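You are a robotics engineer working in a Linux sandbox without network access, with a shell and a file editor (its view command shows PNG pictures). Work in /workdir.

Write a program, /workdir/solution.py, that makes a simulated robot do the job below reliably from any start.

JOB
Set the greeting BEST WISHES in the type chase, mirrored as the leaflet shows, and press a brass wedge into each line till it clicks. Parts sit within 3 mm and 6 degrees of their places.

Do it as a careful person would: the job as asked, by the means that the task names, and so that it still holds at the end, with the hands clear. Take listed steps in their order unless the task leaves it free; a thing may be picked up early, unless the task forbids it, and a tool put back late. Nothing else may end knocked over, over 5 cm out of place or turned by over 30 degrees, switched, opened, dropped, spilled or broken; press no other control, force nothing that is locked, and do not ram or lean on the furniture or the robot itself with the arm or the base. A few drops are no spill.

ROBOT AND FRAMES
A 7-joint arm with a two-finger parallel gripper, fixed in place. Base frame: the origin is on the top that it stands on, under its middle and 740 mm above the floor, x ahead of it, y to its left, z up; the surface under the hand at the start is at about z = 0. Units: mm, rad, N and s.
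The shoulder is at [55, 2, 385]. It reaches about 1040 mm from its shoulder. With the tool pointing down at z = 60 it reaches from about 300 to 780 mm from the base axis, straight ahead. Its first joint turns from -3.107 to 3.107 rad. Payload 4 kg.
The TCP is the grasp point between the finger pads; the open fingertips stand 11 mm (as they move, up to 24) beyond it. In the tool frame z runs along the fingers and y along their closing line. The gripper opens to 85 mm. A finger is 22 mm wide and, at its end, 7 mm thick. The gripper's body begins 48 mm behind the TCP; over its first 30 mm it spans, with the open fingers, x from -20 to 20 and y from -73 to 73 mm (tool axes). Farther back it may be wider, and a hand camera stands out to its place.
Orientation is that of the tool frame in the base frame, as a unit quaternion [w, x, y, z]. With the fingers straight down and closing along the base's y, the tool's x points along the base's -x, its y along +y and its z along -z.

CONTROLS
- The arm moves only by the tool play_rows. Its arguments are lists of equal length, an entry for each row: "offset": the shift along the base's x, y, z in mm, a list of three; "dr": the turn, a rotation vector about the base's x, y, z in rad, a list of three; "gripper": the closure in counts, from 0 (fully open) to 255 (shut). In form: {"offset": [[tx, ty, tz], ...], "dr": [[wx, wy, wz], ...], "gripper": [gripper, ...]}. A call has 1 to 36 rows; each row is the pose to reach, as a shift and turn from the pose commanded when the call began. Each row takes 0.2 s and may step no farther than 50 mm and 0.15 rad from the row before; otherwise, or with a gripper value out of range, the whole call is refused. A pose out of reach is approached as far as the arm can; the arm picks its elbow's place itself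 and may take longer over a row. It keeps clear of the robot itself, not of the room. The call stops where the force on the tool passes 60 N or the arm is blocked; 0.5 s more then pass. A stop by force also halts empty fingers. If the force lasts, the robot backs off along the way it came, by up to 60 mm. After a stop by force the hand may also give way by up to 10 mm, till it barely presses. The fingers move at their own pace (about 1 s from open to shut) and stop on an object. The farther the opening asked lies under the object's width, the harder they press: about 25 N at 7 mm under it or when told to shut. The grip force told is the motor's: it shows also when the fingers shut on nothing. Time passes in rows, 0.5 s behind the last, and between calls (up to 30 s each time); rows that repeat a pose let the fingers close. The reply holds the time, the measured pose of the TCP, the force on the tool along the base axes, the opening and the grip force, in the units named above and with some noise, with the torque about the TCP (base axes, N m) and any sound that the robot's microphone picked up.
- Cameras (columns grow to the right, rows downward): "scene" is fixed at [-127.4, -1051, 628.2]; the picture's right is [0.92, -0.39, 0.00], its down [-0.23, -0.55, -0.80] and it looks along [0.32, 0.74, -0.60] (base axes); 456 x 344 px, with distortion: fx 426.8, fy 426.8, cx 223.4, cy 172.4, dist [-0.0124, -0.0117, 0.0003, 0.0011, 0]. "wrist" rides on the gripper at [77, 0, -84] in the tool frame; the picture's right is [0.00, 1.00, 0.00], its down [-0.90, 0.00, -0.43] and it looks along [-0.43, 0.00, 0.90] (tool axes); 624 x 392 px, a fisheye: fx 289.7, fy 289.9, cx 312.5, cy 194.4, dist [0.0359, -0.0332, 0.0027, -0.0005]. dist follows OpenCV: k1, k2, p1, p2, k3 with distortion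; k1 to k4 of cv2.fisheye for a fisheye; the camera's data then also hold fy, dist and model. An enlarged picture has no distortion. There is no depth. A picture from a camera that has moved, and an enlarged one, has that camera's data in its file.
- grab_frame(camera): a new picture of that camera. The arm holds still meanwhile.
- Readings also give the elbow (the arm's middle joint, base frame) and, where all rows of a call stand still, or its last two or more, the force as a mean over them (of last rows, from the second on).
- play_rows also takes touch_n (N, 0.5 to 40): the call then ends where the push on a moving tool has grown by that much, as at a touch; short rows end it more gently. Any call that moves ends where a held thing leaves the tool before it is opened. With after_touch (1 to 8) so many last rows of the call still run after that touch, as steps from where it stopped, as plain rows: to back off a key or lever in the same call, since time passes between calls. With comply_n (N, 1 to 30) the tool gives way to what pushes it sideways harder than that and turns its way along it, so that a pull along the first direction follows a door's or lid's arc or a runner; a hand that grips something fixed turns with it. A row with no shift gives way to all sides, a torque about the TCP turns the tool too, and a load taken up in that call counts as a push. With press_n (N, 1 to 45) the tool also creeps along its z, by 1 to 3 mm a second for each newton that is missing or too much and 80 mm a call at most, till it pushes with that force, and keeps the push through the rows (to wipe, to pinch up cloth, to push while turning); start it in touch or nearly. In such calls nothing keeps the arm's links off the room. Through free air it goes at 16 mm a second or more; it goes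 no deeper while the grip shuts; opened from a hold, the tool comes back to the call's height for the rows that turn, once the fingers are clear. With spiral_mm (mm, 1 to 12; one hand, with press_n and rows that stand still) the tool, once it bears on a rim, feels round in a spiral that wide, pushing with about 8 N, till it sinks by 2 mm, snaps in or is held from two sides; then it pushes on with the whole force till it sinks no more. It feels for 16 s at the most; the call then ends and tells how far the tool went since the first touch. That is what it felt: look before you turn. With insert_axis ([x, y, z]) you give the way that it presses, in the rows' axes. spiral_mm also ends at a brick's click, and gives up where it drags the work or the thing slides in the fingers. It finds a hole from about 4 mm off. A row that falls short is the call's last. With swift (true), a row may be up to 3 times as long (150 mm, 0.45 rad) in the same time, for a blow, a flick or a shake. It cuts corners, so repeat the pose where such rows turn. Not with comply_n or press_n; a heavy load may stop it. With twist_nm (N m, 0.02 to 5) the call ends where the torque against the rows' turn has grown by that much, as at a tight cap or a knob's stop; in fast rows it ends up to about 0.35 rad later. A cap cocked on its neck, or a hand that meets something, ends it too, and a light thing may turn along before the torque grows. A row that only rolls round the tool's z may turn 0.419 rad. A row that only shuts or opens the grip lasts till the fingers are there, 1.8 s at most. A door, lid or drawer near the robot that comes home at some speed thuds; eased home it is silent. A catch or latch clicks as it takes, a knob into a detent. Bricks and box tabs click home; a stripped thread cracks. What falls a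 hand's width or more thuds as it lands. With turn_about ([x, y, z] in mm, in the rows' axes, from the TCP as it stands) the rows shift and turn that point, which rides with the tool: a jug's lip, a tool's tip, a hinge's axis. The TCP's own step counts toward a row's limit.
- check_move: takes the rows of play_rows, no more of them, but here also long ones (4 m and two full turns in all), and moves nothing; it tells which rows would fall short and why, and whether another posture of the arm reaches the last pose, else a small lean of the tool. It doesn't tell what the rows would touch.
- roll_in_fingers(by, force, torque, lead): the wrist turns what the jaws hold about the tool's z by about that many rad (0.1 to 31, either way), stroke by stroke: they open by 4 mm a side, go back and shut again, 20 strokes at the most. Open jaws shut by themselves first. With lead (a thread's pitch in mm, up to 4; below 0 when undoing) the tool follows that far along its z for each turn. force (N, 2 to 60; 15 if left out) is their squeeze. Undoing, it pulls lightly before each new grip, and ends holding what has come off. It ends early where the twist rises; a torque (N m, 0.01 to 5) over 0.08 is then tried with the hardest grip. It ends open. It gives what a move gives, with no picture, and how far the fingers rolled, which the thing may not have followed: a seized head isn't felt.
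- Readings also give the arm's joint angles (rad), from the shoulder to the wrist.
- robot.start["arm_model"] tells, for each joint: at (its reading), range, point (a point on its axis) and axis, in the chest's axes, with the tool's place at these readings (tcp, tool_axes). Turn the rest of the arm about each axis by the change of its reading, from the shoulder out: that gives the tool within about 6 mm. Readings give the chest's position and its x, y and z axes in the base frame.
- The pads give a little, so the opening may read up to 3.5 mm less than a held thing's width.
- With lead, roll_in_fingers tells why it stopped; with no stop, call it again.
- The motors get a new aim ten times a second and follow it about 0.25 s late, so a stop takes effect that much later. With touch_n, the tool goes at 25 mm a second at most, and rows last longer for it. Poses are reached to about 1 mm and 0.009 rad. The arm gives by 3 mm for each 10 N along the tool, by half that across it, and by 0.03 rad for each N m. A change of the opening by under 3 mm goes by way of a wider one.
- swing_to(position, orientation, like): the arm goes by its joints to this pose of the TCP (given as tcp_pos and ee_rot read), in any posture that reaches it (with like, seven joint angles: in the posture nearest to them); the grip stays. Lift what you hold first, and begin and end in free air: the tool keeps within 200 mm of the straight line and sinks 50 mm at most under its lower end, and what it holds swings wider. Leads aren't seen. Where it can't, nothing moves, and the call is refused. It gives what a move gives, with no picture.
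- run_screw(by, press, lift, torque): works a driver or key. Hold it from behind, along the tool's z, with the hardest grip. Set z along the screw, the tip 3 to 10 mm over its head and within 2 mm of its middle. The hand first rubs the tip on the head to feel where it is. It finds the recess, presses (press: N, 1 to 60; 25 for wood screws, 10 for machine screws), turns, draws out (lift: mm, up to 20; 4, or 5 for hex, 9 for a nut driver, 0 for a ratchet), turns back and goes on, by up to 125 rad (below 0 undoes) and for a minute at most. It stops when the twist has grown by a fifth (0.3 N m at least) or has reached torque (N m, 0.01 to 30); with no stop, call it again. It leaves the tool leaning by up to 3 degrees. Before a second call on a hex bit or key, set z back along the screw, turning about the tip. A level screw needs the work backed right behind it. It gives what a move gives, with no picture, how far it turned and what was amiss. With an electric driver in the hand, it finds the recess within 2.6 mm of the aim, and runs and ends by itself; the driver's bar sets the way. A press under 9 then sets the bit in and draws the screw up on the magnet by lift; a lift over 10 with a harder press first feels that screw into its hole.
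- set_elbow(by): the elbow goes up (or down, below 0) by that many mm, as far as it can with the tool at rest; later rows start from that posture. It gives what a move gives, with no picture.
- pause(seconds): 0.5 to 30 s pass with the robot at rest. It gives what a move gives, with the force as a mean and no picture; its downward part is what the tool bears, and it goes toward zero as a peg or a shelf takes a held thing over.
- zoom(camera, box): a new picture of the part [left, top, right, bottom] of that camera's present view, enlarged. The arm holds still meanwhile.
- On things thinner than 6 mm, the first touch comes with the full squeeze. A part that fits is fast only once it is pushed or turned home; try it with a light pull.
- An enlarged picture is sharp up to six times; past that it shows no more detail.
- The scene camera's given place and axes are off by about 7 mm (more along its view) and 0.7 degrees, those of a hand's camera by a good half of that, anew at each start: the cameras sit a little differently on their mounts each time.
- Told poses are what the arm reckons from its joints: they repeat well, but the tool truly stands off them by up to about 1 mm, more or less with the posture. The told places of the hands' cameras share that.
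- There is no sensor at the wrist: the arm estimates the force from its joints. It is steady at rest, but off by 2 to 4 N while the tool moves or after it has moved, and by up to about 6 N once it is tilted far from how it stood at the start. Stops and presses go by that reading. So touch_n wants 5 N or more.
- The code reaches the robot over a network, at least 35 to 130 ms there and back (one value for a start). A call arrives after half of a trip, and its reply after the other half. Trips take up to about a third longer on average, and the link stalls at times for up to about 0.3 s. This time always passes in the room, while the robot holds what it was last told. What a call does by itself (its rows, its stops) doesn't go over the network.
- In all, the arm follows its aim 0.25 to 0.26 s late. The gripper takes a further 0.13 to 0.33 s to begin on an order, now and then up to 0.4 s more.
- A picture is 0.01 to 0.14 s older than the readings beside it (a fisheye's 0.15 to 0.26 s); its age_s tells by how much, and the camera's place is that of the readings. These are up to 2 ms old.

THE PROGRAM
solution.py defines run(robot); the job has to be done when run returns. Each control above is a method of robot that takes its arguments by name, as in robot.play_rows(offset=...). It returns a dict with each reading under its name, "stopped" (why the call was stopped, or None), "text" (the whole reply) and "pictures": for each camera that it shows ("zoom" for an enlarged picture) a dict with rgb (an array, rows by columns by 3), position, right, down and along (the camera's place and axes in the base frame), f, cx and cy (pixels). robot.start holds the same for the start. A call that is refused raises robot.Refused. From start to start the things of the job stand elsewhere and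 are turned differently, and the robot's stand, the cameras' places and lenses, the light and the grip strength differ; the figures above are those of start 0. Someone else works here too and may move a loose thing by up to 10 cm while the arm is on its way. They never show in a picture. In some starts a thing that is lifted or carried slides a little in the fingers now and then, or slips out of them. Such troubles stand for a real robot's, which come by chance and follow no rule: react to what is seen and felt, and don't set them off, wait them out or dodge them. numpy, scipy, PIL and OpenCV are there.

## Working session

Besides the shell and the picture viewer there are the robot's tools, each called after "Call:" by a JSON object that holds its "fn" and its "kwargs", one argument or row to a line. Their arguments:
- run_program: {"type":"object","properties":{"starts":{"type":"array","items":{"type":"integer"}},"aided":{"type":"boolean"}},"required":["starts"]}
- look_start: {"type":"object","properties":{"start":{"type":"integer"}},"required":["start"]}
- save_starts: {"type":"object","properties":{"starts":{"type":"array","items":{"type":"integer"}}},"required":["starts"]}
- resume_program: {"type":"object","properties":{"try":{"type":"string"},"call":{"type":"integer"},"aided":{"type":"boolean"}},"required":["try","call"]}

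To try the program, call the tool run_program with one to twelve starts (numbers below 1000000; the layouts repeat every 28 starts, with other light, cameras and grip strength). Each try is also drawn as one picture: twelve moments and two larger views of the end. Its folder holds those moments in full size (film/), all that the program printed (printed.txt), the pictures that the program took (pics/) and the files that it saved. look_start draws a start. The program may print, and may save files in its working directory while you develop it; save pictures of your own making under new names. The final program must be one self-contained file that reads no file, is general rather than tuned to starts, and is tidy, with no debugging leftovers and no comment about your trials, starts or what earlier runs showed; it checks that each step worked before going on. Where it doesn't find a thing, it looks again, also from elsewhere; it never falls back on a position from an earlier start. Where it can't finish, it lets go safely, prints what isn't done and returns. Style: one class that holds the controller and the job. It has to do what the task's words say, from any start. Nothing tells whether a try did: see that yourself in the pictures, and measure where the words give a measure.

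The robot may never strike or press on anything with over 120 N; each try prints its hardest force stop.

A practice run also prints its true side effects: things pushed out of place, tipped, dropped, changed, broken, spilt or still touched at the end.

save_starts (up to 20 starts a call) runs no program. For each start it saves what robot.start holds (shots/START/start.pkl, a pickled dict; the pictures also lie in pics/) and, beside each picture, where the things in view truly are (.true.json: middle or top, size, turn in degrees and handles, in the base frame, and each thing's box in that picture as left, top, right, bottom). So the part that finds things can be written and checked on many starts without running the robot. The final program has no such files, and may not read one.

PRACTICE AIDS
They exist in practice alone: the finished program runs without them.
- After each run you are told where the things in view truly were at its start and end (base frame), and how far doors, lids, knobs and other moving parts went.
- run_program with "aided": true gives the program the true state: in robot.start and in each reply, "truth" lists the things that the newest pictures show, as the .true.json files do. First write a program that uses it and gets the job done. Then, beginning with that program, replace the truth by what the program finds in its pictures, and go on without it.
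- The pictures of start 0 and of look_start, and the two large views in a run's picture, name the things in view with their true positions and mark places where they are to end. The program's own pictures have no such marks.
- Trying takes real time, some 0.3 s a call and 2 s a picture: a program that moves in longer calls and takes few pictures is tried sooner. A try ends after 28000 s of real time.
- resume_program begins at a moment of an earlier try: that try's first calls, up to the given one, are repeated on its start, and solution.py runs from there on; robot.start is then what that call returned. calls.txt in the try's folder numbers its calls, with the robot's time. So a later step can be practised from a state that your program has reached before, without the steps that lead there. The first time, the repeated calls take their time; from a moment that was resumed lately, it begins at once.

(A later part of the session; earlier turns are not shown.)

```bash
cd /workdir && sed -n 400,600p src/f_job.py; cat src/z_dev.py; cat tmp/show.sh
```

```text
            end = before.x if before.seat is None else before.seat[0, 3]
            x = (end - WIDTHS[before.kind] / 2 - LINE_END) / 2
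        return frame((x, slot.y, CHASE_FLOOR))

    def over_slot(self, slot, grip, heights=(0, CARRY_HEIGHT - 45), back=0.0):
        """Tool poses that hold a part so high over its seat, and so far back from its neighbour."""
        seat = self.chase @ self.seat_for(slot)
        return np.array([seat @ frame((-back, 0, height)) @ np.linalg.inv(grip) for height in heights])

    def suits(self, slot):
        """Whether the part, as it is held, can be set with the fingers clear of chase and type."""
        held = self.held
        if held.kind != slot.kind or not held.trusted or abs(held.grip[1, 1]) < 0.99:
            return False
        pads = to_local(held.grip, grid((-FINGER_HALF, FINGER_HALF), (0,),
                                        fingertip(DEPTH) - np.array([0, 12])))
        poses = self.over_slot(slot, held.grip)
        return (pads[:, 2].min() > CHASE_TOP - CHASE_FLOOR + 0.4 and held.grip[2, 2] < -0.93
                and (slot.first or pads[:, 0].max() < WIDTHS[slot.kind] / 2 + 0.3)
                and np.isfinite(self.posture(poses)[1]).all()
                and self.clearance(poses, RELEASE).min() > 0)

    def set_part(self, slot):
        """Lowers the held part into the line and slides it up to its neighbour."""
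        last = slot.kind == "wedge" or self.slots[slot.number + 1].seat is not None
        before = self.slots[slot.number - 1]
        slack = 0.0 if slot.first or before.seat is None else max(0.0, before.x - before.seat[0, 3])
        back = 0.0 if last else 2.2 + slack
        self.travel(self.over_slot(slot, self.held.grip, back=back)[1])
        if not self.see_chase(self.zoom(to_base(self.chase, (slot.x, slot.y, CHASE_TOP)), 110)):
            return self.find_chase()
        self.held.trusted = self.see_hold()
        self.learn_aim()
        entry, above, high = self.over_slot(slot, self.held.grip, (0.3, 13, 26), back)
        if not self.suits(slot) or length(difference(high, self.tool())[:2]) > 15:
            return
        self.glide(high)
        self.glide(above, touch=12, rest=1)
        self.settle(above)
        self.sounds.clear()
        self.glide(entry, step=4, touch=14, rest=1)
        self.check_hold()
        if slot.kind == "wedge" and self.tool()[2, 3] < entry[2, 3] + 5:
            self.push_home(slot, entry, (2, 4, 6))
        elif self.tool()[2, 3] > entry[2, 3] + 2.5:
            self.glide(high)
            raise RuntimeError(f"the {slot.kind} did not go into the line")
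        elif not last:
            self.glide(self.over_slot(slot, self.held.grip, (0.3,), -0.9)[0], step=1, touch=9, rest=2)
        self.let_go(RELEASE)
        slot.seat = self.seat_for(slot)
        self.glide(moved(self.tool(), 40 * UP), rest=2)
        self.check_seats([slot], self.zoom(to_base(self.chase, (slot.x, slot.y, CHASE_TOP)), 75))

    def learn_aim(self):
        """Corrects later holds by a share of how far the held part sits off where it was meant to."""
        if self.held.aim is not None:
            miss = (self.held.grip - self.held.aim)[:3, 3] * (1, 0, 1)
            if length(miss) < 4:
                self.aim_error = np.clip(self.aim_error + 0.4 * miss, -3, 3)
            self.held.aim = None

    def push_home(self, slot, contact, depths):
        """Presses step by step past the pose of first contact until the wedge clicks."""
        for depth in depths:
            if not self.sounds:
                self.glide(moved(contact, -depth * UP), step=1.5, touch=20, rest=1)
            if self.reading["ft_force"][2] > 40:
                break
        slot.clicked = any("snap" in sound or "click" in sound for sound in self.sounds)

    def press(self, slot):
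        """Presses a wedge that is in its gap with the shut fingers."""
        seat = self.chase @ slot.seat
        hands = [seat @ tool_poses([-6, 0, BODY + fingertip(0), yaw, 0, 0])[0] for yaw in (0, np.pi)]
        hands.sort(key=lambda hand: self.posture(hand[None])[1][0])
        contact = hands[self.travel(*[moved(hand, 30 * UP) for hand in hands])]
        self.set_opening(0)
        self.sounds.clear()
        self.glide(contact, step=5, touch=10)
        self.push_home(slot, self.tool(), (3, 6, 9, 12, 14))
        self.glide(moved(contact, 30 * UP))
        if not slot.clicked:
            self.setbacks += 4
            self.check_line(slot.y)
            raise RuntimeError("the wedge did not click")

    def misplaced(self, slots, view):
        """The slots whose parts the picture does not show in their places."""
        if not self.see_chase(view):
            return slots
        wrong = []
        for slot in slots:
            seat = self.seat_for(slot)
            part = self.see_seat(view, slot, seat)
            error = difference(np.linalg.inv(self.chase) @ part.pose, seat)
            if part.score > LIKELY and abs(error[0]) < 2.8 and length(error[3:]) < 0.07:
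                slot.seat = frame(seat[:3, 3] + (error[0], 0, 0))
            elif not slot.clicked:
                wrong.append(slot)
        return wrong

    def check_seats(self, slots, view):
        """Parts that two looks do not show in their places count as loose again."""
        wrong = self.misplaced(slots, view)
        if wrong:
            view = self.look(to_base(self.chase, CHASE_TOP * UP), 220, 110)
            wrong = self.misplaced(wrong, view)
        for slot in wrong:
            self.parts.append(Record(kind=slot.kind, pose=self.chase @ slot.seat, score=0.0))
            self.dropped.add(slot.kind)
            slot.seat = None
        if wrong:
            self.observe(view)
            raise RuntimeError(f"the {wrong[0].kind} is not in its place")

    def check_line(self, y):
        view = self.look(to_base(self.chase, (0, y, CHASE_TOP)), 220, 100)
        self.check_seats([slot for slot in self.slots if slot.y == y and slot.seat is not None], view)
        self.checked.add(y)

    # ---- The job

    def open_slots(self):
        return [slot for slot in self.slots
                if slot.seat is None or slot.kind == "wedge" and not slot.clicked]

    def step(self):
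        """Does the next thing that the state of the work calls for."""
        slot = self.open_slots()[0]
        if self.leaflet is None:
            self.find_leaflet()
        elif self.chase is None:
            self.measure_chase()
        elif not self.surveyed:
            self.survey()
        elif self.fall is not None:
            place, self.fall = self.fall, None
            self.scan(place, 330, 170)
        elif self.held and self.suits(slot):
            self.set_part(slot)
        elif self.held:
            self.put_down()
        elif slot.seat is not None:
            self.press(slot)
        elif slot.kind == "wedge" and slot.y not in self.checked:
            self.check_line(slot.y)
        else:
            self.fetch(slot)

    def attempt(self, action):
        """Runs an action; after a setback the hand is taken up, so that the work can go on."""
        try:
            action()
        except (RuntimeError, ValueError, self.robot.Refused) as trouble:
            print(f"Setback: {trouble}")
            self.setbacks += 1
            if self.leaflet is not None:
                with contextlib.suppress(RuntimeError, self.robot.Refused):
                    self.rise()
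                    self.check_hold()

    def withdraw(self):
        """Leaves the hand high over the chase, with a last look at both lines."""
        view = self.look(to_base(self.chase, CHASE_TOP * UP), 260, 110)
        self.check_seats([slot for slot in self.slots if slot.seat is not None], view)

    def work(self):
        for _ in range(200):
            if not self.open_slots() or self.setbacks > 45:
                break
            self.attempt(self.step)
        for _ in range(3):
            if self.held:
                self.attempt(self.put_down)
        if self.chase is not None:
            self.attempt(self.withdraw)
        for slot in self.open_slots():
            line = 1 + [y for y, _ in LINES].index(slot.y)
            print(f"Not done: the {slot.kind} in line {line} is not",
                  "in its place" if slot.seat is None else "pressed home")
        if not self.open_slots():
            print("Both lines are set and their wedges have clicked.")
import pickle, time, traceback, sys, builtins


def print(*a, **k):
    with open("dev.txt", "a") as f:
        builtins.print(*a, file=f)


def _r(a, n=1):
    return np.round(np.asarray(a, float), n).tolist()


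def _p(pose):
    r = Rotation.from_matrix(pose[:3, :3])
    return f"{_r(pose[:3, 3])} yaw {np.degrees(heading(pose[:3, 0])):.1f} tilt {np.degrees(np.arccos(np.clip(pose[2, 2], -1, 1))):.1f}"


STATE = ("leaflet", "leaflet_margin", "chase", "parts", "held", "slots", "mount_error", "balance", "dropped", "checked")


class Dev(Typesetter):
    log = None
    limit = None

    def say(self, *a):
        print(f"[{self.reading['time']:.0f}s #{len(self.log or ())}]", *a)

    def view_of(self, picture):
        view = super().view_of(picture)
        if self.log is None:
            self.log = []
        names = [f.name for f in traceback.extract_stack()[-7:-2]]
        view.number = len(self.log)
        entry = dict(by=names, reading={k: v for k, v in self.reading.items() if k not in ("pictures", "truth", "arm_model")},
                     state={k: getattr(self, k) for k in STATE}, picture={k: v for k, v in picture.items() if k != "rgb"},
                     png=cv2.imencode(".png", picture["rgb"])[1], maps=cv2.imencode(".png", (self.plain + 1).astype(np.uint8))[1])
        self.log.append(1)
        with open("views.pkl", "ab") as f:
            pickle.dump(entry, f)
        return view

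    def note(self, reply):
        super().note(reply)
        if reply["stopped"] or "out of reach" in reply["text"] and "elbow" not in traceback.extract_stack()[-2].name or reply.get("heard"):
            self.say("  !", str(reply["stopped"]).replace("the force on the tool changed by as much as was asked; the commanded pose now lies on the row's line, as far along as the tool got", "touch"), reply.get("heard"), "F", reply["ft_force"], "at", reply["tcp_pos"], "w", reply["grip_width"],
                     "OUT" if "out of reach" in reply["text"] else "", [f.name for f in traceback.extract_stack()[-6:-2]])

    def unwind(self):
        self.say("unwind", self.reading["joint angles"])
        super().unwind()

    def calibrate(self, views):
        ok = super().calibrate(views)
        self.say("calibrate", ok, _r(self.mount_error[:3], 2), _r(np.degrees(self.mount_error[3:]), 2), ok and _p(self.chase), "balance", _r(self.balance, 2))
        return ok

    def fit_leaflet(self, view):
        old = self.leaflet
        super().fit_leaflet(view)
        self.say("leaflet", _p(old), "->", _p(self.leaflet), self.leaflet_margin)

    def survey(self):
        super().survey()
        self.say("parts", " ".join(f"{p.kind}:{p.score:.2f}" for p in self.parts))
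        if self.limit == "explore":
            self.setbacks = 100

    def pick_up(self, hold):
        self.say("pick", hold.part.kind, _p(hold.part.pose), "score", round(hold.part.score, 2), "cost", round(hold.cost, 1), "open", round(hold.opening),
                 "tool", _r(np.degrees(tool_state(hold.pose)[3:]), 0))
        super().pick_up(hold)

    def drag(self, hold):
        self.say("drag", hold.part.kind, _p(hold.part.pose), "pull", _r(hold.pull), "tool", _r(np.degrees(tool_state(hold.pose)[3:]), 0))
        super().drag(hold)

    def see_hold(self):
        old = self.held.grip
        ok = super().see_hold()
        d = difference(self.held.grip @ frame((0, 0, 15)), old @ frame((0, 0, 15)))
        if not ok or length(d[:3]) > 2 or length(d[3:]) > 0.05:
          self.say("  hold", ok, _r(d[:3]), _r(np.degrees(d[3:])), "w", self.opening())
        return ok

    def see_chase(self, view, **k):
        old = self.chase
        ok = super().see_chase(view, **k)
        d = difference(np.linalg.inv(old) @ self.chase, np.eye(4))
        if "scan" in traceback.extract_stack()[-2].name and length(d[:3]) < 6:
            pass
        elif not ok or length(d[:3]) > 2.5 or length(d[3:]) > 0.015:
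            self.say("  chase", ok, _r(d[:3]), _r(np.degrees(d[3:])))
        return ok

    def see_seat(self, view, slot, seat):
        part = super().see_seat(view, slot, seat)
        d = difference(np.linalg.inv(self.chase) @ part.pose, seat)
        if part.score < 0.66 or length(d[:3]) > 1.2 or length(d[3:]) > 0.04:
          self.say("  seat", slot.kind, _r(d[:3]), _r(np.degrees(d[3:])), round(part.share, 2), round(part.agree, 2))
        return part

    def put_down(self):
        self.say("put_down", self.held.kind)
        super().put_down()

    def search(self, kind):
        self.say("search", kind)
        super().search(kind)

    def press(self, slot):
        self.say("press")
        super().press(slot)


def run(robot):
    t = Dev(robot)
    pickle.dump({k: v for k, v in robot.start.items() if k != "truth"}, open("start.pkl", "wb"))
    t.limit = LIMIT
    t.work()
    t.say("END setbacks", t.setbacks, "open", len(t.open_slots()), "cpu", round(time.process_time()))
    builtins.print("END setbacks", t.setbacks, "open", len(t.open_slots()))


LIMIT = None
#!/bin/bash
# unusual lines of the dev logs
for d in "$@"; do echo "== $d"; grep -v -E 'calibrate True|\] leaflet .* 6.0$|pick .* cost [0-3]\.[0-9] |None snap|Both lines|\] parts ' /workdir/runs/$d/dev.txt | sed -E "s/\['step', //; s/'//g" | cut -c1-175 | head -${N:-40}; done
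```

```bash
cd /workdir && sed -n 1,290p src/e_sight.py
```

```text
    # ---- Pictures

    @staticmethod
    def camera_frame(picture):
        axes = np.array([picture["right"], picture["down"], picture["along"]]).T
        return frame(picture["position"], Rotation.from_matrix(axes).as_rotvec())

    def view_of(self, picture):
        """The picture as logarithmic tones, with its camera and the state of the hand."""
        rgb = cv2.GaussianBlur(picture["rgb"].astype(np.float32), (0, 0), 0.7)
        told = self.camera_frame(picture)
        return Record(tones=np.log(rgb + 4) - self.balance, told=told, f=picture["f"],
                      centre=np.array([picture["cx"], picture["cy"]]), shape=rgb.shape[:2],
                      tool=told @ np.linalg.inv(self.mount), opening=self.opening())

    def zoom(self, point, radius):
        """An enlarged picture from the hand's camera of a ball around the point."""
        ray = to_local(self.tool() @ self.mount, point)
        off_axis = self.lens["f"] * np.arctan2(length(ray[:2]), ray[2]) * unit(ray[:2])
        size = np.array(self.lens["rgb"].shape[1::-1])
        pixel = np.clip(off_axis + (self.lens["cx"], self.lens["cy"]), 20, size - 20)
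        half = self.lens["f"] * np.arctan(radius / length(ray))
        box = np.clip([pixel - half, pixel + half], 0, size).round().astype(int)
        reply = self.robot.zoom(camera="wrist", box=box.ravel().tolist())
        return self.view_of(reply["pictures"]["zoom"])

    def eye(self, view, error=None):
        error = self.mount_error if error is None else error
        return view.told @ frame(error[:3], error[3:])

    def project(self, view, points, error=None):
        local = to_local(self.eye(view, error), points)
        return view.centre + view.f * local[..., :2] / np.maximum(local[..., 2:], 1)

    def on_plane(self, view, pixels, height):
        """Where the rays through the pixels meet a level plane."""
        eye, slopes = self.eye(view), (np.asarray(pixels) - view.centre) / view.f
        rays = slopes @ eye[:3, :2].T + eye[:3, 2]
        return eye[:3, 3] + rays * (height - eye[2, 3]) / np.minimum(rays[..., 2:], -0.05)

    def scale(self, view, point=None):
        """Pixels to a mm at this point, or at the parts in the middle of the picture."""
        if point is None:
            point = self.on_plane(view, np.array(view.shape[::-1]) / 2, BODY)
        return view.f / max(to_local(self.eye(view), point)[2], 20)

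    def cover(self, view, points):
        """The mask of the convex body that the points span."""
        points = np.asarray(points)[to_local(self.eye(view), points)[:, 2] > 5]
        if not len(points):
            return np.zeros(view.shape, bool)
        return hull_mask(view.shape, self.project(view, points))

    def hidden(self, view, solids=()):
        """The mask of the picture's border, the hand, the leaflet, the stand and other solids."""
        balls = self.hand_balls(view.opening)
        around = unit(grid(*[(-1, 0, 1)] * 3))
        skins = to_base(view.tool, balls[:, None, :3] + (balls[:, 3, None, None] + 1.5) * around)
        count = (len(balls) - len(HAND_BALLS)) // 2
        bodies = [skins[2 * count:2 * count + 3]]
        for finger in (skins[:count], skins[count:2 * count]):
            bodies += [finger[:-3], finger[balls[:count, 2] < fingertip(view.opening) - 30]]
        bodies += [grid(*np.linspace(low, high, 5).T) for low, high in STAND[1:]]
        sheet = grid(np.linspace(-1, 1, 7) * (SHEET[0] / 2 + 4), np.linspace(-4, SHEET[1] + 4, 7))
        bodies.append(np.vstack([self.on_sheet(sheet), self.on_sheet(sheet) * (1, 1, 0)]))
        mask = np.ones(view.shape, bool)
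        mask[2:-2, 2:-2] = False
        for body in bodies + list(solids):
            mask |= self.cover(view, np.reshape(body, (-1, 3)))
        return mask

    def solids(self, view):
        """The corners of each set part and of the held one."""
        solids = [to_base(part.pose, 1.06 * corners(part.kind)) for part in self.set_parts()]
        return solids + ([to_base(view.tool, self.load())] if self.held else [])

    def on_sheet(self, places, leaflet=None):
        """Points of the leaflet's sheet, given along and up from the middle of its foot edge."""
        leaflet = self.leaflet if leaflet is None else leaflet
        return to_base(leaflet @ frame(turn=(np.pi / 2 - LEAN, 0, 0)), np.insert(places, 2, 0, -1))

    def set_balance(self, view):
        """Takes the colour cast out of the pictures; the table is their greenest large area."""
        tones = view.tones[::4, ::4].reshape(-1, 3)
        green = tones @ GREEN
        table = np.median((tones - tones[:, 2:])[green > np.percentile(green, 75)], axis=0)
        cast = (table - TABLE_TONES).astype(np.float32)
        self.balance += cast
        view.tones -= cast

    def tint_glare(self, view):
        """Brass that mirrors the lamp looks white; such patches get the colour of brass back."""
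        light, scale = view.tones[..., :2].min(2), self.scale(view)
        window = np.ones((2 * int(13 * scale) + 1,) * 2, np.uint8)
        patches = cv2.morphologyEx(light, cv2.MORPH_TOPHAT, window) > 0.22
        glare = grow(grow(patches & (light > np.log(200)), -3.5 * scale), 3.5 * scale)
        view.tones[glare, 2] = light[glare] - 0.8

    @staticmethod
    def bare_table(tones):
        return (tones @ GREEN > 0.11) & (tones @ RED < -0.08)

    @staticmethod
    def materials(tones):
        """How much the tones look like wood or brass, like brass alone, and like ink."""
        red, green = tones[..., 0] - tones[..., 2], tones[..., 1] - tones[..., 2]
        body = np.minimum(ramp(red, 0.2, 0.36), ramp(green, 0.08, 0.26))
        return body, body * ramp(green, 0.52, 0.68), ramp(green, 0.18, 0.0)

    # ---- Fitting outlines

    def marks(self, view, pose, edges, reach, hidden):
        """Looks for the picture's edge across each edge of the model, up to the reach away."""
        pixels = self.project(view, to_base(pose, edges[:, :3]))
        along = unit(self.project(view, to_base(pose, edges[:, :3] + edges[:, 3:6])) - pixels)
        inward = along[:, ::-1] * (1, -1)
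        scale = self.scale(view, pose[:3, 3])
        span = max(2.4, reach * scale)
        step = max(0.6, span / 20)
        offsets = step * np.arange(-int(span / step) - 3, int(span / step) + 4)
        lines = pixels[:, None] + inward[:, None] * offsets[:, None]
        profiles = sum(sample(view.tones, lines + along[:, None] * side) for side in (-1.2, 0, 1.2))
        rises, offsets = (profiles[:, 4:] - profiles[:, :-4]) / 3, offsets[2:-2]
        strength = np.where(edges[:, 6:].any(1)[:, None], (rises * edges[:, None, 6:]).sum(2),
                            length(rises) / 1.7)
        before, here, after = strength[:, :-2], strength[:, 1:-1], strength[:, 2:]
        peaks = here * (here >= np.maximum(before, after)) * (1 - 0.5 * (offsets[1:-1] / span) ** 2)
        best = np.arange(len(edges)), peaks.argmax(1)
        bend = np.minimum(before[best] - 2 * here[best] + after[best], -1e-6)
        shift = offsets[1:-1][best[1]] + step * (before[best] - after[best]) / (2 * bend)
        found = peaks[best] > 0.04
        places = pixels + inward * (shift * found)[:, None]
        seen = sample(hidden.view(np.uint8), places) == 0
        keep = found & seen
        return Record(points=edges[keep, :3], pixels=places[keep], normals=inward[keep] / scale,
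                      count=max(seen.sum(), 0.3 * len(edges)), noise=max(0.15, 0.5 / scale))

    def misses(self, view, pose, marks, error=None):
        """How many mm the model's edges lie off the marks."""
        pixels = self.project(view, to_base(pose, marks.points), error)
        return ((pixels - marks.pixels) * marks.normals).sum(1)

    def align(self, view, pose, model, doubt, reaches, hidden, axes):
        """Fits the model's edges to the picture. Gives the pose and the share of edges met."""
        change, now = np.zeros(6), pose
        for reach in reaches:
            edges = model(to_local(now, self.eye(view)[:3, 3]))
            marks = self.marks(view, now, edges, reach, hidden)
            change = solve(lambda x: self.misses(view, changed(pose, x, axes), marks), change,
                           np.array(doubt, float), max(marks.noise, reach / 5))
            now = changed(pose, change, axes)
        misses = self.misses(view, now, marks) / (2.5 * marks.noise)
        return now, (1 / (1 + misses ** 2)).sum() / marks.count

    # ---- The leaflet

    def spot_leaflet(self, view, yaws, distances):
        """The likeness and the pose of the best match among sheets at these yaws and distances."""
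        pattern = np.ones(SHEET[::-1], np.float32)
        for left, bottom, right, top in GREY_PICTURES:
            pattern[bottom:top, left + SHEET[0] // 2:right + SHEET[0] // 2] = 0.55
        for picture in DARK_PICTURES:
            cv2.fillConvexPoly(pattern, np.array(picture) + (SHEET[0] // 2, 0), 0.2)
        pattern = cv2.resize(pattern, (42, 30), interpolation=cv2.INTER_AREA)
        light = cv2.GaussianBlur(np.exp(view.tones[..., 2]), (0, 0), view.f / 380)
        along = np.arange(-1000, 1001, 10.0)
        places = np.stack(np.meshgrid(along, (np.arange(30) + 0.5) * SHEET[1] / 30), -1)
        best = (-1.0, None)
        for yaw, distance in grid(yaws, distances):
            pose = frame(turn=yaw * UP) @ frame((0, distance, 0))
            if to_local(pose, view.told[:3, 3]) @ (0, -np.cos(LEAN), np.sin(LEAN)) < 100:
                continue
            pixels = self.project(view, self.on_sheet(places, pose)).astype(np.float32)
            strip = cv2.remap(light, pixels, None, cv2.INTER_LINEAR, borderValue=float(light.mean()))
            match = cv2.matchTemplate(strip, pattern, cv2.TM_CCOEFF_NORMED)[0]
            if match.max() > best[0]:
                best = (match.max(), pose @ frame((along[match.argmax()] + 205, 0, 0)))
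        return best

    def fit_leaflet(self, view):
        """Measures the leaflet in a picture from the hand, so that the hand may go nearer to it."""
        yaw = heading(self.leaflet[:3, 0]) + np.radians(np.arange(-6, 6.1, 1.5))
        distance = self.leaflet[:3, 1] @ self.leaflet[:3, 3] + np.arange(-90, 91, 6)
        likeness, rough = self.spot_leaflet(view, yaw, distance)
        if likeness < 0.55:
            return
        lean = frame(turn=(np.pi / 2 - LEAN, 0, 0))
        edges = np.vstack([loop(rectangle(SHEET[0] / 2, SHEET[1] / 2, SHEET[1] / 2), 0, ANY, 8)]
                          + [loop(picture, 0, DARK, 8) for picture in DARK_PICTURES])
        pose, share = self.align(view, rough @ lean, lambda eye: edges,
                                 (10, 10, 0.01, 1e-4, 1e-4, 0.03), (12, 7, 4),
                                 np.zeros(view.shape, bool), rough)
        if share > 0.35:
            self.leaflet, self.leaflet_margin = pose @ np.linalg.inv(lean), 6.0

    # ---- The chase

    @staticmethod
    def chase_edges(eye):
        body = rectangle(CHASE_HALF[0], CHASE_TOP / 2, CHASE_TOP / 2)
        edges = [prism_edges(body, CHASE_HALF[1], eye, SLATE, 3)[0], loop(PLATE, CHASE_TOP, WARM, 2)]
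        edges += [loop(np.add(ARROW, (0, y)), CHASE_TOP, RED, 2) for y, _ in LINES]
        return np.vstack(edges)

    def spot_chase(self, view):
        """The likeness and the pose of what looks most like the chase, to a few mm."""
        cell, half = 3.0, 38
        steps = cell * np.arange(-130, 131)
        origin = self.on_plane(view, np.array(view.shape[::-1]) / 2, CHASE_TOP)
        points = origin + np.stack([*np.meshgrid(steps, steps), np.zeros((len(steps),) * 2)], -1)
        pixels = self.project(view, points)
        slate = 2 * ramp(sample(view.tones, pixels) @ SLATE, -0.06, 0.06) - 1
        slate = (slate * (sample(self.hidden(view).view(np.uint8), pixels) == 0)).astype(np.float32)
        pattern = np.zeros((2 * half + 1,) * 2, np.float32)
        shapes = [(rectangle(CHASE_HALF[0] + 12, CHASE_HALF[1] + 12), -1), (rectangle(*CHASE_HALF), 1),
                  (PLATE, -4)] + [(rectangle(LINE_END, LINE_HALF, y), 0.1) for y, _ in LINES]
        for polygon, weight in shapes:
            cv2.fillConvexPoly(pattern, np.round(np.array(polygon) / cell + half).astype(int), weight)
        best = (-1.0, None)
        for degrees in range(0, 360, 3):
            turn = cv2.getRotationMatrix2D((half, half), -degrees, 1 / 1.0)
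            turned = cv2.warpAffine(pattern, turn, pattern.shape)
            match = cv2.matchTemplate(slate, turned, cv2.TM_CCORR) / abs(pattern).sum()
            row, column = np.unravel_index(match.argmax(), match.shape)
            if match.max() > best[0]:
                place = points[row + half, column + half] * (1, 1, 0)
                best = (match.max(), frame(place, np.radians(degrees) * UP))
        return best

    def fit_chase(self, view, guess, reaches, loose=1.0):
        doubt = (reaches[0], reaches[0], 0.7 * loose, 0.001 * loose, 0.001 * loose, reaches[0] / 100)
        pose, share = self.align(view, guess, self.chase_edges, doubt, reaches,
                                 grow(self.hidden(view, self.solids(view)), 3), guess)
        return pose, share

    def see_chase(self, view):
        """Measures the chase, even if it has been moved. Tells whether the picture shows it."""
        pose, share = self.fit_chase(view, upright(self.chase), (3, 1.5, 0.8))
        if share < 0.6:
            pose, share = self.fit_chase(view, self.spot_chase(view)[1], (7, 4, 2, 1))
        if share >= 0.6:
            self.chase = pose
        return share >= 0.6

    def calibrate(self, views):
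        """Finds how the camera sits on the hand from several views of the chase, if they agree."""
        poses = [self.fit_chase(view, self.spot_chase(view)[1], (8, 4, 2, 1), 8)[0] for view in views]
        rough, change = upright(poses[-1]), np.r_[self.mount_error, np.zeros(6)]
        doubt = np.array([5, 5, 5, 0.01, 0.01, 0.01, 10, 10, 0.3, 0.001, 0.001, 0.05])
        marks = [self.marks(view, pose, self.chase_edges(to_local(pose, view.told[:3, 3])), 1.0,
                            grow(self.hidden(view), 3)) for view, pose in zip(views, poses)]

        def misses(x):
            pose = changed(rough, x[6:], rough)
            return [self.misses(view, pose, mark, x[:6]) for view, mark in zip(views, marks)]

        for noise in (5, 2, 0.7, 0.25):
            change = solve(lambda x: np.concatenate(misses(x)), change, doubt, noise)
        shares = [(abs(miss) < 0.9).sum() / mark.count for miss, mark in zip(misses(change), marks)]
        if min(shares) > 0.6:
            self.mount_error, self.chase = change[:6], changed(rough, change[6:], rough)
        return min(shares) > 0.6

    # ---- The table

    def chart(self, view):
        """Notes where the picture shows the bare table; wide patches of other colour are trays."""
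        pixels = self.project(view, self.cells).reshape(MAP_SHAPE + (2,))
        seen = sample(self.hidden(view).view(np.uint8), pixels) == 0
        bare = self.bare_table(sample(cv2.blur(view.tones, (3, 3)), pixels))
        self.plain[seen] = np.where(bare, 1, -1)[seen]
        self.survey_map()

    def survey_map(self):
        self.raised = grow(grow(self.plain <= 0, -6), 6)
        inner = grow(self.raised, -5) & (self.plain < 0)
        foreign = abs(to_local(self.leaflet, self.cells)[:, 0]).reshape(MAP_SHAPE) > TRAY_RANGE
        self.ground = np.select([inner & foreign, inner, grow(self.raised, 1)],
                                [CLUTTER, TRAY_FLOOR, TRAY_RIM])

    def bare_chase(self, view):
        """The mask of the chase, but for wood or brass that does not belong to it."""
        body = grid(*[(-half - 2, half + 2) for half in CHASE_HALF], (0, CHASE_TOP))
        mask = self.cover(view, to_base(self.chase, body)) & (view.tones @ WARM < 0.2)
        for sign in [PLATE] + [np.add(ARROW, (0, y)) for y, _ in LINES]:
            points = to_base(self.chase, np.insert(sign, 2, CHASE_TOP, 1))
            mask |= grow(self.cover(view, points), 1 + self.scale(view))
        return mask
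```

```bash
cd /workdir && sed -n 290,560p src/e_sight.py; cat tmp/rp.py tmp/ed.py
```

```text
    def spots(self, view, hidden):
        """Places where something as wide as a part stands out from its surroundings."""
        scale = self.scale(view)
        levels = np.clip(45 * view.tones, 0, 255).astype(np.uint8)
        odd = view.tones - cv2.medianBlur(levels, 2 * int(32 * scale) + 1) / 45
        odd = (length(3 * odd - 2.4 * odd.mean(2, keepdims=True)) > 0.27) & ~self.bare_chase(view)
        odd = grow(grow(odd & ~hidden, 1.5 * scale), -1.5 * scale)
        depths, places = cv2.distanceTransform(odd.view(np.uint8), cv2.DIST_L2, 5), []
        while depths.max() > 5.5 * scale:
            pixel = cv2.minMaxLoc(depths)[3]
            places.append(self.on_plane(view, pixel, 0.7 * BODY))
            cv2.circle(depths, pixel, int(20 * scale), 0, -1)
        foreign = grow(self.ground == CLUTTER, 4)
        return [place for place in places if not foreign[self.cell(place)]]

    def floors(self, point):
        """The heights at which a part may rest here."""
        x, y, _ = to_local(self.chase, point)
        if abs(x) < CHASE_HALF[0] and abs(y) < CHASE_HALF[1]:
            return CHASE_FLOOR, CHASE_TOP, CHASE_FLOOR + BODY + RELIEF
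        return (TRAY_FLOOR if self.raised[self.cell(point)] else 0.0,)

    # ---- The parts

    def make_stencils(self):
        """Every face at every turn, a mm to the cell: 1 for ink and -1 for wood."""
        stencils = []
        for kind, rings in self.polygons.items():
            face = np.zeros((164, 164), np.float32)
            for shape, weight in (([np.array(rectangle(WIDTHS[kind] / 2, DEPTH / 2))], -1), (rings, 1)):
                cv2.fillPoly(face, [np.round(4 * ring + 81.5).astype(int) for ring in shape], weight)
            for degrees in range(0, 360, 6):
                turn = cv2.getRotationMatrix2D((81.5, 81.5), -degrees, 1)
                stencils.append(cv2.resize(cv2.warpAffine(face, turn, face.shape), (41, 41),
                                           interpolation=cv2.INTER_AREA).ravel())
        return np.array(stencils)

    def part_edges(self, kind, eye, where="loose"):
        """The edges that the eye sees of a loose, a held or a set part; of a set one only its top."""
        if where == "set":
            edges = [loop(rectangle(WIDTHS[kind] / 2, DEPTH / 2), BODY, WARM, 1.2)]
            edges[0][abs(edges[0][:, 4]) > 0.5, 6:] = ANY
        else:
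            inset = SHADED_RIM if where == "held" else 0.0
            body = [(x - np.copysign(inset, x), np.clip(z, inset, BODY - inset)) for x, z in section(kind)]
            edges = list(prism_edges(body, DEPTH / 2 - inset, eye, WARM, 1.2))
        if kind != "wedge" and unit(eye - BODY * UP)[2] > 0.3:
            relief = self.reliefs[kind].copy()
            facing = (np.cross(relief[:, 3:6], UP) * (eye - relief[:, :3])).sum(1) > 0
            relief[facing, 2] = BODY
            edges.append(relief)
        return np.vstack(edges)

    def agreement(self, view, part, hidden, where="loose"):
        """How well the colours inside a part's outline agree with its wood, brass and ink."""
        points = corners(part.kind, relief=False)
        if where == "set":
            points = points[points[:, 2] == BODY]
        pixels = self.project(view, to_base(part.pose, points))
        scale = self.scale(view, middle(part))
        low = np.maximum(pixels.min(0) - 3 * scale, 0).astype(int)
        high = np.maximum(pixels.max(0) + 3 * scale, 0).astype(int)
        window = np.s_[low[1]:high[1], low[0]:high[0]]
        if not hidden[window].size:
            return 0.0
        body, brass, ink = self.materials(view.tones[window])
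        solid, raised = hull_mask(body.shape, pixels - low), np.zeros(body.shape, np.uint8)
        for height in np.linspace(BODY, BODY + RELIEF, 2 + int(2 * scale)):
            rings = [self.project(view, to_base(part.pose, np.insert(ring, 2, height, 1))) - low
                     for ring in self.polygons.get(part.kind, ())]
            cv2.fillPoly(raised, [np.round(8 * ring).astype(np.int32) for ring in rings], 1, shift=3)
        raised = raised.astype(bool)
        if to_local(part.pose, self.eye(view)[:3, 3])[2] < BODY:
            raised &= ~solid
        agree = np.where(raised, ink, (body + brass) / 2 if part.kind == "wedge" else body - brass / 4)
        heights = to_base(part.pose, points)[:, 2]
        top = hull_mask(body.shape, pixels[heights > heights.max() - 8] - low)
        weights = np.where(top | raised, 1, 0.4 * solid)
        seen = weights * ~hidden[window]
        return float((agree * seen).sum() / max(seen.sum(), 0.7 * weights.sum(), 1))

    def fit_part(self, view, guess, doubt, reaches, hidden, axes=None, where="loose"):
        """The part as fitted to the picture from a guess, with a score from 0 to 1."""
        axes = moved(np.eye(4) if axes is None else axes, 0)
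        axes[:3, 3] = middle(guess)
        pose, share = self.align(view, guess.pose, lambda eye: self.part_edges(guess.kind, eye, where),
                                 doubt, reaches, hidden, axes)
        part = Record(kind=guess.kind, pose=pose)
        part.share, part.agree = share, self.agreement(view, part, hidden, where)
        part.score = float(np.sqrt(share) * part.agree)
        return part

    def face_guesses(self, view, blob, floor):
        """Standing blocks whose faces best match some place in the blob."""
        height = floor + BODY + RELIEF / 2
        spread = self.on_plane(view, np.argwhere(blob)[::5, ::-1], height)
        axes = [np.arange(low - 20, high + 21) for low, high in zip(spread.min(0), spread.max(0))]
        points = np.stack(np.broadcast_arrays(*np.meshgrid(axes[0], axes[1]), height), -1)
        pixels = self.project(view, points)
        body, _, ink = self.materials(view.tones)
        inside = sample(hull_mask(blob.shape, np.argwhere(blob)[:, ::-1]).view(np.uint8), pixels)
        blur = max(0.3, 0.35 * self.scale(view, spread[0]))
        dark = sample(cv2.GaussianBlur(view.tones @ np.float32(INK), (0, 0), blur), pixels)
        dark = np.clip(4 * (dark - cv2.GaussianBlur(dark, (0, 0), 3)), -1, 1)
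        face = (sample(cv2.GaussianBlur(ink - body, (0, 0), blur), pixels) + dark) / 2 * grow(inside, 3)
        places = np.argwhere(grow(inside, -2)[20:-20, 20:-20])
        if not len(places):
            return []
        windows = np.lib.stride_tricks.sliding_window_view(face, (41, 41))[tuple(places.T)]
        gains = windows.reshape(len(places), -1) @ self.stencils.T - 0.25 * abs(self.stencils).sum(1)
        gains = gains.reshape(len(places), len(self.polygons), -1)
        guesses = []
        for index in np.argsort(-gains.max((0, 2)))[:3]:
            place, turn = np.unravel_index(gains[:, index].argmax(), gains[:, index].shape)
            foot = np.r_[points[tuple(places[place] + 20)][:2], floor]
            kind = list(self.polygons)[index]
            guesses += [Record(kind=kind, pose=frame(foot, (np.radians(6 * turn) + flip) * UP))
                        for flip in ((0, np.pi) if kind in ("S", "H") else (0,))]
        return guesses

    def shape_guesses(self, view, blob, floor, kinds, sides):
        """Parts of these kinds, resting on these sides, whose outline is most like the blob's."""
        eye, height = self.eye(view)[:3, 3], floor + BODY / 2
        outline = self.on_plane(view, cv2.convexHull(np.argwhere(blob)[:, ::-1].astype(np.int32))[:, 0], height)
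        directions = level(np.linspace(0, 2 * np.pi, 24, endpoint=False))
        support = (outline @ directions.T).max(0)
        centre = 2 * support @ directions / len(directions) + floor * UP
        turns = np.array([frame(turn=yaw * UP) for yaw in np.radians(np.arange(0, 360, 5))])
        guesses = []
        for kind, side in itertools.product(kinds, sides):
            rest = resting(kind, frame(turn=side), np.zeros(3))
            points = to_base(rest, corners(kind, False)) @ turns[:, :3, :3].transpose(0, 2, 1) + centre
            shadow = eye + (points - eye) * (height - eye[2]) / (points[..., 2:] - eye[2])
            gaps = support - (shadow @ directions.T).max(1)
            shifts = 2 * gaps @ directions / len(directions)
            errors = np.sqrt(((gaps - shifts @ directions.T) ** 2).mean(1))
            for index in np.flatnonzero((errors <= np.roll(errors, 1)) & (errors < np.roll(errors, -1))):
                pose = moved(turns[index] @ rest, centre + shifts[index])
                guesses.append((errors[index], Record(kind=kind, pose=pose)))
        guesses.sort(key=lambda entry: entry[0])
        return [guess for error, guess in guesses[:4 * len(sides) * len(kinds)] if error < 2.5]

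    def identify(self, view, blob, hidden):
        """The part that best explains the blob or a piece of it, if any does."""
        centre = self.on_plane(view, np.argwhere(blob).mean(0)[::-1], BODY * 0.7)
        floors = self.floors(centre)
        guesses = [part for part in self.parts if part.kind and length(middle(part) - centre) < 15]
        for floor in floors:
            guesses += self.face_guesses(view, blob, floor)
            guesses += self.shape_guesses(view, blob, floor, ["wedge"], SIDES[:1])[:2]
        fits = [self.fit_part(view, guess, RESTING, (2.5, 1.3, 0.8), hidden) for guess in guesses]
        if max([fit.score for fit in fits], default=0) < SURE and self.dropped:
            guesses = sorted(fits, key=lambda fit: -fit.score)[:2]
            for floor in floors:
                guesses += self.shape_guesses(view, blob, floor, sorted(self.dropped), SIDES[1:])
            for doubt in (RESTING, LEANING):
                if max([fit.score for fit in fits], default=0) < SURE:
                    fits += [self.fit_part(view, guess, doubt, (4, 2.5, 1.3, 0.8), hidden)
                             for guess in guesses]
        fits = [fit for fit in fits if fit.score > LIKELY - 0.1]
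        if not fits:
            return None
        best = max(fits, key=lambda fit: fit.score - 0.5 * self.share_around(view, fit, blob, hidden))
        if len(floors) == 1:
            best = self.onto_floor(view, best, hidden)
        return best if best.score > LIKELY else None

    def share_around(self, view, part, mask, hidden, foot=False):
        """How much of a narrow band around the part, or around its foot, the mask fills."""
        points = to_base(part.pose, corners(part.kind))
        cover, scale = self.cover(view, points), self.scale(view, middle(part))
        if foot:
            points[:, 2] = points[:, 2].min()
        band = grow(self.cover(view, points), 4 * scale) & ~grow(cover, 1.5 * scale) & ~hidden
        return (band & mask).sum() / max(band.sum(), 1)

    def onto_floor(self, view, part, hidden):
        """The part fitted anew on the table if that shows beside its foot, else in a tray."""
        on_table = self.share_around(view, part, self.bare_table(view.tones), hidden, foot=True) > 0.15
        rise = (0 if on_table else TRAY_FLOOR) - to_base(part.pose, corners(part.kind))[:, 2].min()
        if not 0.3 < abs(rise) < 6:
            return part
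        ray = self.eye(view)[:3, 3] - middle(part)
        guess = Record(kind=part.kind, pose=moved(part.pose, ray * rise / ray[2]))
        return self.fit_part(view, guess, RESTING, (1.3, 0.8), hidden)

    def observe(self, view):
        """Brings the list of loose parts up to date with what the picture shows of them."""
        self.tint_glare(view)
        hidden, scale = self.hidden(view, self.solids(view)), self.scale(view)
        warm = (view.tones @ WARM > 0.28) & ~hidden & ~self.bare_chase(view)
        warm = grow(grow(grow(warm, 2.8 * scale), -4.8 * scale), 2 * scale)
        near_hidden, found = grow(hidden, 2), []
        for _ in range(40):
            count, labels, stats, _ = cv2.connectedComponentsWithStats(warm.view(np.uint8))
            if count < 2 or stats[1:, cv2.CC_STAT_AREA].max() < 110 * scale ** 2:
                break
            blob = labels == 1 + stats[1:, cv2.CC_STAT_AREA].argmax()
            spread = self.on_plane(view, np.argwhere(blob)[:, ::-1], BODY / 2)
            small = np.ptp(spread, axis=0).max() < 130
            part = self.identify(view, blob, hidden) if small else None
            if part:
                cover = self.cover(view, to_base(part.pose, corners(part.kind)))
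                if (cover & hidden).sum() < 0.12 * cover.sum() and (cover & blob).any():
                    found.append(part)
                    warm = grow(grow(warm & ~grow(cover, scale), -2.5 * scale), 2.5 * scale)
                    continue
            if small and not (blob & near_hidden).any():
                centre, size, degrees = cv2.minAreaRect(spread[:, :2].astype(np.float32))
                extent = np.array([(-size[0] / 2, -size[1] / 2, 0), (size[0] / 2, size[1] / 2, 30)])
                found.append(Record(kind=None, extent=extent, score=0.0,
                                    pose=frame((*centre, 0), np.radians(degrees) * UP)))
            warm &= ~blob
        self.merge(view, found, hidden)

    def merge(self, view, found, hidden):
        """Known parts give way to those found, and go where the picture shows that they are gone."""
        kept = []
        for part in self.parts:
            points = to_base(part.pose, corners(part.kind) if part.kind else part.extent)
            same = [new for new in found if length((middle(new) - middle(part))[:2]) < 12]
            if same and part.kind and not same[0].kind and self.agreement(view, part, hidden) > 0.6:
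                found = [new for new in found if new is not same[0]]
                kept.append(part)
            elif not same:
                covered = sample(hidden.view(np.uint8), self.project(view, points)).mean()
                if covered > 0.25 or part.kind and self.agreement(view, part, hidden) > 0.4:
                    kept.append(part)
        self.parts = kept + found

    def see_hold(self):
        """Measures how the part sits in the fingers. Tells whether the picture shows it."""
        guess = Record(kind=self.held.kind, pose=self.tool() @ self.held.grip)
        view = self.zoom(middle(guess), 30)
        clear, best = np.zeros(view.shape, bool), None
        shifts = grid((0, -5, 5, -10, 10), (0,), (0, 5, 10, -5), (0,), (0, -0.3, 0.3, -0.6, 0.6), (0,))
        for shift in sorted(shifts, key=lambda x: length(x * (1, 0, 1, 0, 15, 0))):
            guess.pose = view.tool @ changed(self.held.grip, shift, frame(18 * UP))
            fit = self.fit_part(view, guess, (3, 0.7, 3, 0.004, 0.12, 0.004), (4, 2, 1, 0.5), clear,
                                view.tool, "held")
            if best is None or fit.share > best.share:
                best = fit
            if best.share > 0.68:
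                break
        if best.share > 0.55:
            self.held.grip = np.linalg.inv(view.tool) @ best.pose
        return best.share > 0.55

    def see_seat(self, view, slot, seat):
        """The part of a slot as the picture shows it, fitted from where it should sit."""
        guess = Record(kind=slot.kind, pose=self.chase @ seat)
        return self.fit_part(view, guess, (2, 0.5, 0.5, 0.01, 0.01, 0.02), (2.5, 1.2, 0.6),
                             self.hidden(view), self.chase, "set")
"""offline replay helpers"""
import sys,pickle,time,copy,glob,json,numpy as np,cv2
sys.path.insert(0,'/workdir/tmp')
from sol import *
from sol import _p as P_,_r as R_
from builtins import print
lay=pickle.load(open('/workdir/tmp/layouts.pkl','rb'))
def kind(n): return 'wedge' if 'wedge' in n else 'flower' if 'flower' in n else n.split()[1].upper()
def truth(s): return [Record(kind=kind(t['name']),pose=frame(np.r_[t['centre'][:2],t['foot_top_z'][0]],np.radians(t['yaw'])*UP),score=1) for t in lay[s%28][2] if 'block' in t['name'] or 'wedge' in t['name']]
def load(run):
    d='/workdir/runs/'+run; L=[]
    with open(d+'/views.pkl','rb') as f:
        while True:
            try: L.append(pickle.load(f))
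            except EOFError: break
    class R:
        Refused=KeyError
        start=pickle.load(open(d+'/start.pkl','rb'))
    return Typesetter(R),L
def rgb(e): return cv2.imdecode(e['png'],1)
def state(T,e):
    for k,v in copy.deepcopy(e['state']).items(): setattr(T,k,v)
    T.plain=cv2.imdecode(e['maps'],0).astype(np.float32)-1
    T.reading=e['reading']
    T.survey_map() if hasattr(T,'survey_map') else None
def view(T,e):
    T.reading=e['reading']; v=T.view_of({**e['picture'],'rgb':rgb(e)}); return v
def draw(T,v,parts,im,where='loose',col=(0,255,255)):
    im=im.copy()
    for p in parts:
        c=T.project(v,middle(p))
        if not (0<c[0]<624 and 0<c[1]<624): continue
        cv2.putText(im,f"{p.kind} {getattr(p,'score',0):.2f}",(int(c[0])+14,int(c[1])-14),0,.4,(255,0,0),1)
        if not p.kind: continue
        e=T.part_edges(p.kind,to_local(p.pose,T.eye(v)[:3,3]),where)
        if T.scale(v,middle(p))>2.5:
            for u in T.project(v,to_base(p.pose,e[:,:3])): cv2.circle(im,tuple(np.round(u*4).astype(int)),3,col,-1,cv2.LINE_AA,2)
    return im
def mont(ims,cols,sc=1,out='/workdir/tmp/a.png'):
    H=max(i.shape[0] for i in ims);W=max(i.shape[1] for i in ims); M=np.zeros((-(-len(ims)//cols)*H,cols*W,3),np.uint8)
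    for k,i in enumerate(ims): M[k//cols*H:k//cols*H+i.shape[0],k%cols*W:k%cols*W+i.shape[1]]=i
    cv2.imwrite(out,cv2.resize(M,None,fx=sc,fy=sc,interpolation=cv2.INTER_AREA if sc<1 else cv2.INTER_CUBIC)[...,::-1])
def sub(path, old, new, count=1):
    path='/workdir/src/'+path
    s=open(path).read(); assert old in s, (path, old); open(path,'w').write(s.replace(old,new,count))
def between(path, a, b, new):
    path='/workdir/src/'+path
    s=open(path).read(); i=s.index(a); j=s.index(b,i+1) if b else len(s); open(path,'w').write(s[:i]+new+s[j:])
```

```bash
cd /workdir && cut -c1-170 runs/012_start11/dev.txt | sed -E "s/\['step', //; s/'//g" | grep -v "calibrate" | awk '{k=$0; sub(/^\[[^]]*\] */,"",k); print}' | head -70; wc -l runs/012_start11/dev.txt
```

```text
[24s #7] leaflet [320.8, -452.4, 0.0] yaw -93.0 tilt 0.0 -> [337.3, -447.9, 0.0] yaw -93.5 tilt 0.0 6.0
[55s #59] parts T:0.82 H:0.80 flower:0.82 wedge:0.88 S:0.70 W:0.82 S:0.72 wedge:0.72 E:0.72 R:0.76 E:0.72 S:0.74 B:0.78 I:0.79 flower:0.83 A:0.81
[63s #60] pick flower [123.9, -478.2, -0.1] yaw 129.5 tilt 0.2 score 0.84 cost 0.1 open 40 tool [-51.0, -0.0, 0.0]
[87s #64] pick B [109.5, -751.8, 3.9] yaw 30.4 tilt 0.1 score 0.83 cost 4.4 open 35 tool [-60.0, 10.0, -0.0]
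[93s #64] put_down B
[109s #68] pick B [119.6, -560.5, -0.1] yaw 29.6 tilt 0.2 score 0.79 cost 0.2 open 40 tool [30.0, -0.0, -0.0]
[148s #72] pick E [79.3, -440.1, -0.1] yaw 128.7 tilt 0.1 score 0.78 cost 1.1 open 30 tool [129.0, -0.0, 0.0]
[161s #72]   ! stopped in row 21: the held thing left the tool; the commanded pose is now the measured one None F [-0.9, -0.1, 0.9] at [250.7, -471.7, 80.7] w 16.1  [att
Setback: the E slipped out of the fingers
Setback: the hand finds no room at the E
Setback: the hand finds no room at the E
Setback: the E is not where it was
Setback: the hand finds no room at the E
Setback: the hand finds no room at the E
Setback: the hand finds no room at the E
Setback: the hand finds no room at the E
[260s #92] pick E [215.1, -455.8, 21.0] yaw -84.1 tilt 90.0 score 0.73 cost 26.7 open 34 tool [-174.0, -10.0, 0.0]
[265s #92] put_down E
Setback: the hand finds no room at the E
[298s #102] pick E [130.5, -536.6, 11.8] yaw -74.5 tilt 90.1 score 0.78 cost 5.7 open 34 tool [-165.0, -30.0, -0.0]
[304s #102] put_down E
[327s #106] pick E [130.4, -537.6, 12.1] yaw -75.0 tilt 90.2 score 0.77 cost 5.6 open 34 tool [-165.0, -30.0, -0.0]
[333s #106] put_down E
[355s #110] pick E [130.5, -537.6, 12.1] yaw -74.9 tilt 90.1 score 0.77 cost 5.5 open 34 tool [-165.0, -30.0, -0.0]
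[361s #110] put_down E
[384s #114] pick E [132.2, -537.4, 11.9] yaw -75.2 tilt 90.3 score 0.79 cost 5.6 open 34 tool [-165.0, -30.0, -0.0]
[390s #114] put_down E
[414s #118] pick E [131.1, -538.0, 11.9] yaw -75.9 tilt 90.1 score 0.81 cost 5.7 open 34 tool [-166.0, -30.0, -0.0]
[420s #118] put_down E
[420s #119]   hold True [1.3, 0.3, -2.1] [0.0, -1.9, -0.1] w 17.6
[443s #122] pick E [130.5, -537.3, 12.1] yaw -75.1 tilt 90.1 score 0.77 cost 5.6 open 34 tool [-165.0, -30.0, -0.0]
[449s #122] put_down E
[472s #126] pick E [131.3, -537.2, 12.1] yaw -75.2 tilt 90.1 score 0.79 cost 5.5 open 34 tool [-165.0, -30.0, 0.0]
[478s #126] put_down E
[501s #130] pick E [131.4, -537.4, 12.4] yaw -75.2 tilt 90.5 score 0.76 cost 5.4 open 34 tool [-165.0, -30.0, -0.0]
[507s #130] put_down E
[530s #134] pick E [131.0, -537.4, 12.3] yaw -74.8 tilt 90.1 score 0.75 cost 5.5 open 34 tool [-165.0, -30.0, -0.0]
[536s #134] put_down E
[559s #138] pick E [130.5, -537.5, 12.2] yaw -75.4 tilt 90.4 score 0.76 cost 5.5 open 34 tool [-165.0, -30.0, 0.0]
[564s #138] put_down E
[587s #142] pick E [130.6, -536.9, 11.8] yaw -75.2 tilt 90.0 score 0.79 cost 5.7 open 34 tool [-165.0, -30.0, 0.0]
[592s #142] put_down E
[602s #145]   ! stopped in row 3: touch None F [0.3, 2.6, 3.7] at [110.7, -523.9, 21.7] w 17.6  put_down, put_down, glide]
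[619s #146] pick E [119.2, -539.4, -0.1] yaw 30.2 tilt 0.1 score 0.76 cost 0.2 open 40 tool [30.0, -0.0, -0.0]
[645s #149] unwind [-0.935, 0.932, 0.433, 1.606, 2.604, -0.742, -2.962]
[667s #150] pick S [120.5, -430.9, -0.1] yaw 17.2 tilt 0.5 score 0.76 cost 0.2 open 40 tool [17.0, -1.0, 0.0]
[694s #154] pick T [345.9, -186.8, -0.1] yaw -139.5 tilt 0.2 score 0.83 cost 0.8 open 40 tool [-140.0, -0.0, -0.0]
[718s #158] pick flower [225.2, -176.0, 3.8] yaw 28.7 tilt 0.0 score 0.82 cost 6.1 open 36 tool [-61.0, -20.0, 0.0]
[724s #158] put_down flower
[739s #162] pick flower [101.0, -380.0, -0.1] yaw -150.2 tilt 0.1 score 0.84 cost 0.5 open 40 tool [-150.0, -0.0, -0.0]
[768s #167] pick wedge [-36.8, -423.2, -0.2] yaw 152.7 tilt 0.2 score 0.78 cost 0.2 open 40 tool [-27.0, 0.0, -0.0]
[785s #169]   ! None snap F [-0.5, 2.4, 2.2] at [241.6, -401.3, 44.8] w 24.0  set_part, push_home, glide]
[794s #171] pick W [225.3, -311.2, 3.9] yaw 116.8 tilt 0.6 score 0.79 cost 5.8 open 40 tool [-63.0, -0.0, -0.0]
[800s #171] put_down W
[810s #175] pick W [100.0, -380.3, -0.1] yaw 104.9 tilt 0.2 score 0.83 cost 4.4 open 40 tool [-75.0, -10.0, 0.0]
[816s #175] put_down W
[827s #179] pick W [100.2, -401.9, -0.1] yaw 104.7 tilt 0.2 score 0.8 cost 4.3 open 40 tool [-75.0, -0.0, -0.0]
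[833s #179] put_down W
[844s #183] pick W [100.3, -419.5, -0.1] yaw 105.0 tilt 0.2 score 0.82 cost 4.2 open 40 tool [-75.0, -0.0, -0.0]
[850s #183] put_down W
[861s #187] pick W [100.1, -419.9, -0.0] yaw 104.8 tilt 0.1 score 0.82 cost 4.2 open 40 tool [-75.0, -0.0, 0.0]
[867s #187] put_down W
[877s #191] pick W [100.9, -420.2, -0.1] yaw 105.2 tilt 0.1 score 0.82 cost 4.1 open 40 tool [-75.0, -0.0, -0.0]
[883s #191] put_down W
[894s #195] pick W [101.1, -420.5, -0.1] yaw 104.9 tilt 0.2 score 0.82 cost 4.2 open 40 tool [-75.0, -0.0, 0.0]
[900s #195] put_down W
[911s #199] pick W [100.7, -439.5, -0.1] yaw 105.1 tilt 0.1 score 0.82 cost 4.0 open 40 tool [-75.0, -0.0, -0.0]
[917s #199] put_down W
[928s #203] pick W [100.1, -440.4, -0.0] yaw 104.4 tilt 0.4 score 0.82 cost 4.0 open 40 tool [-76.0, -0.0, 0.0]
[934s #203] put_down W
205 runs/012_start11/dev.txt
```

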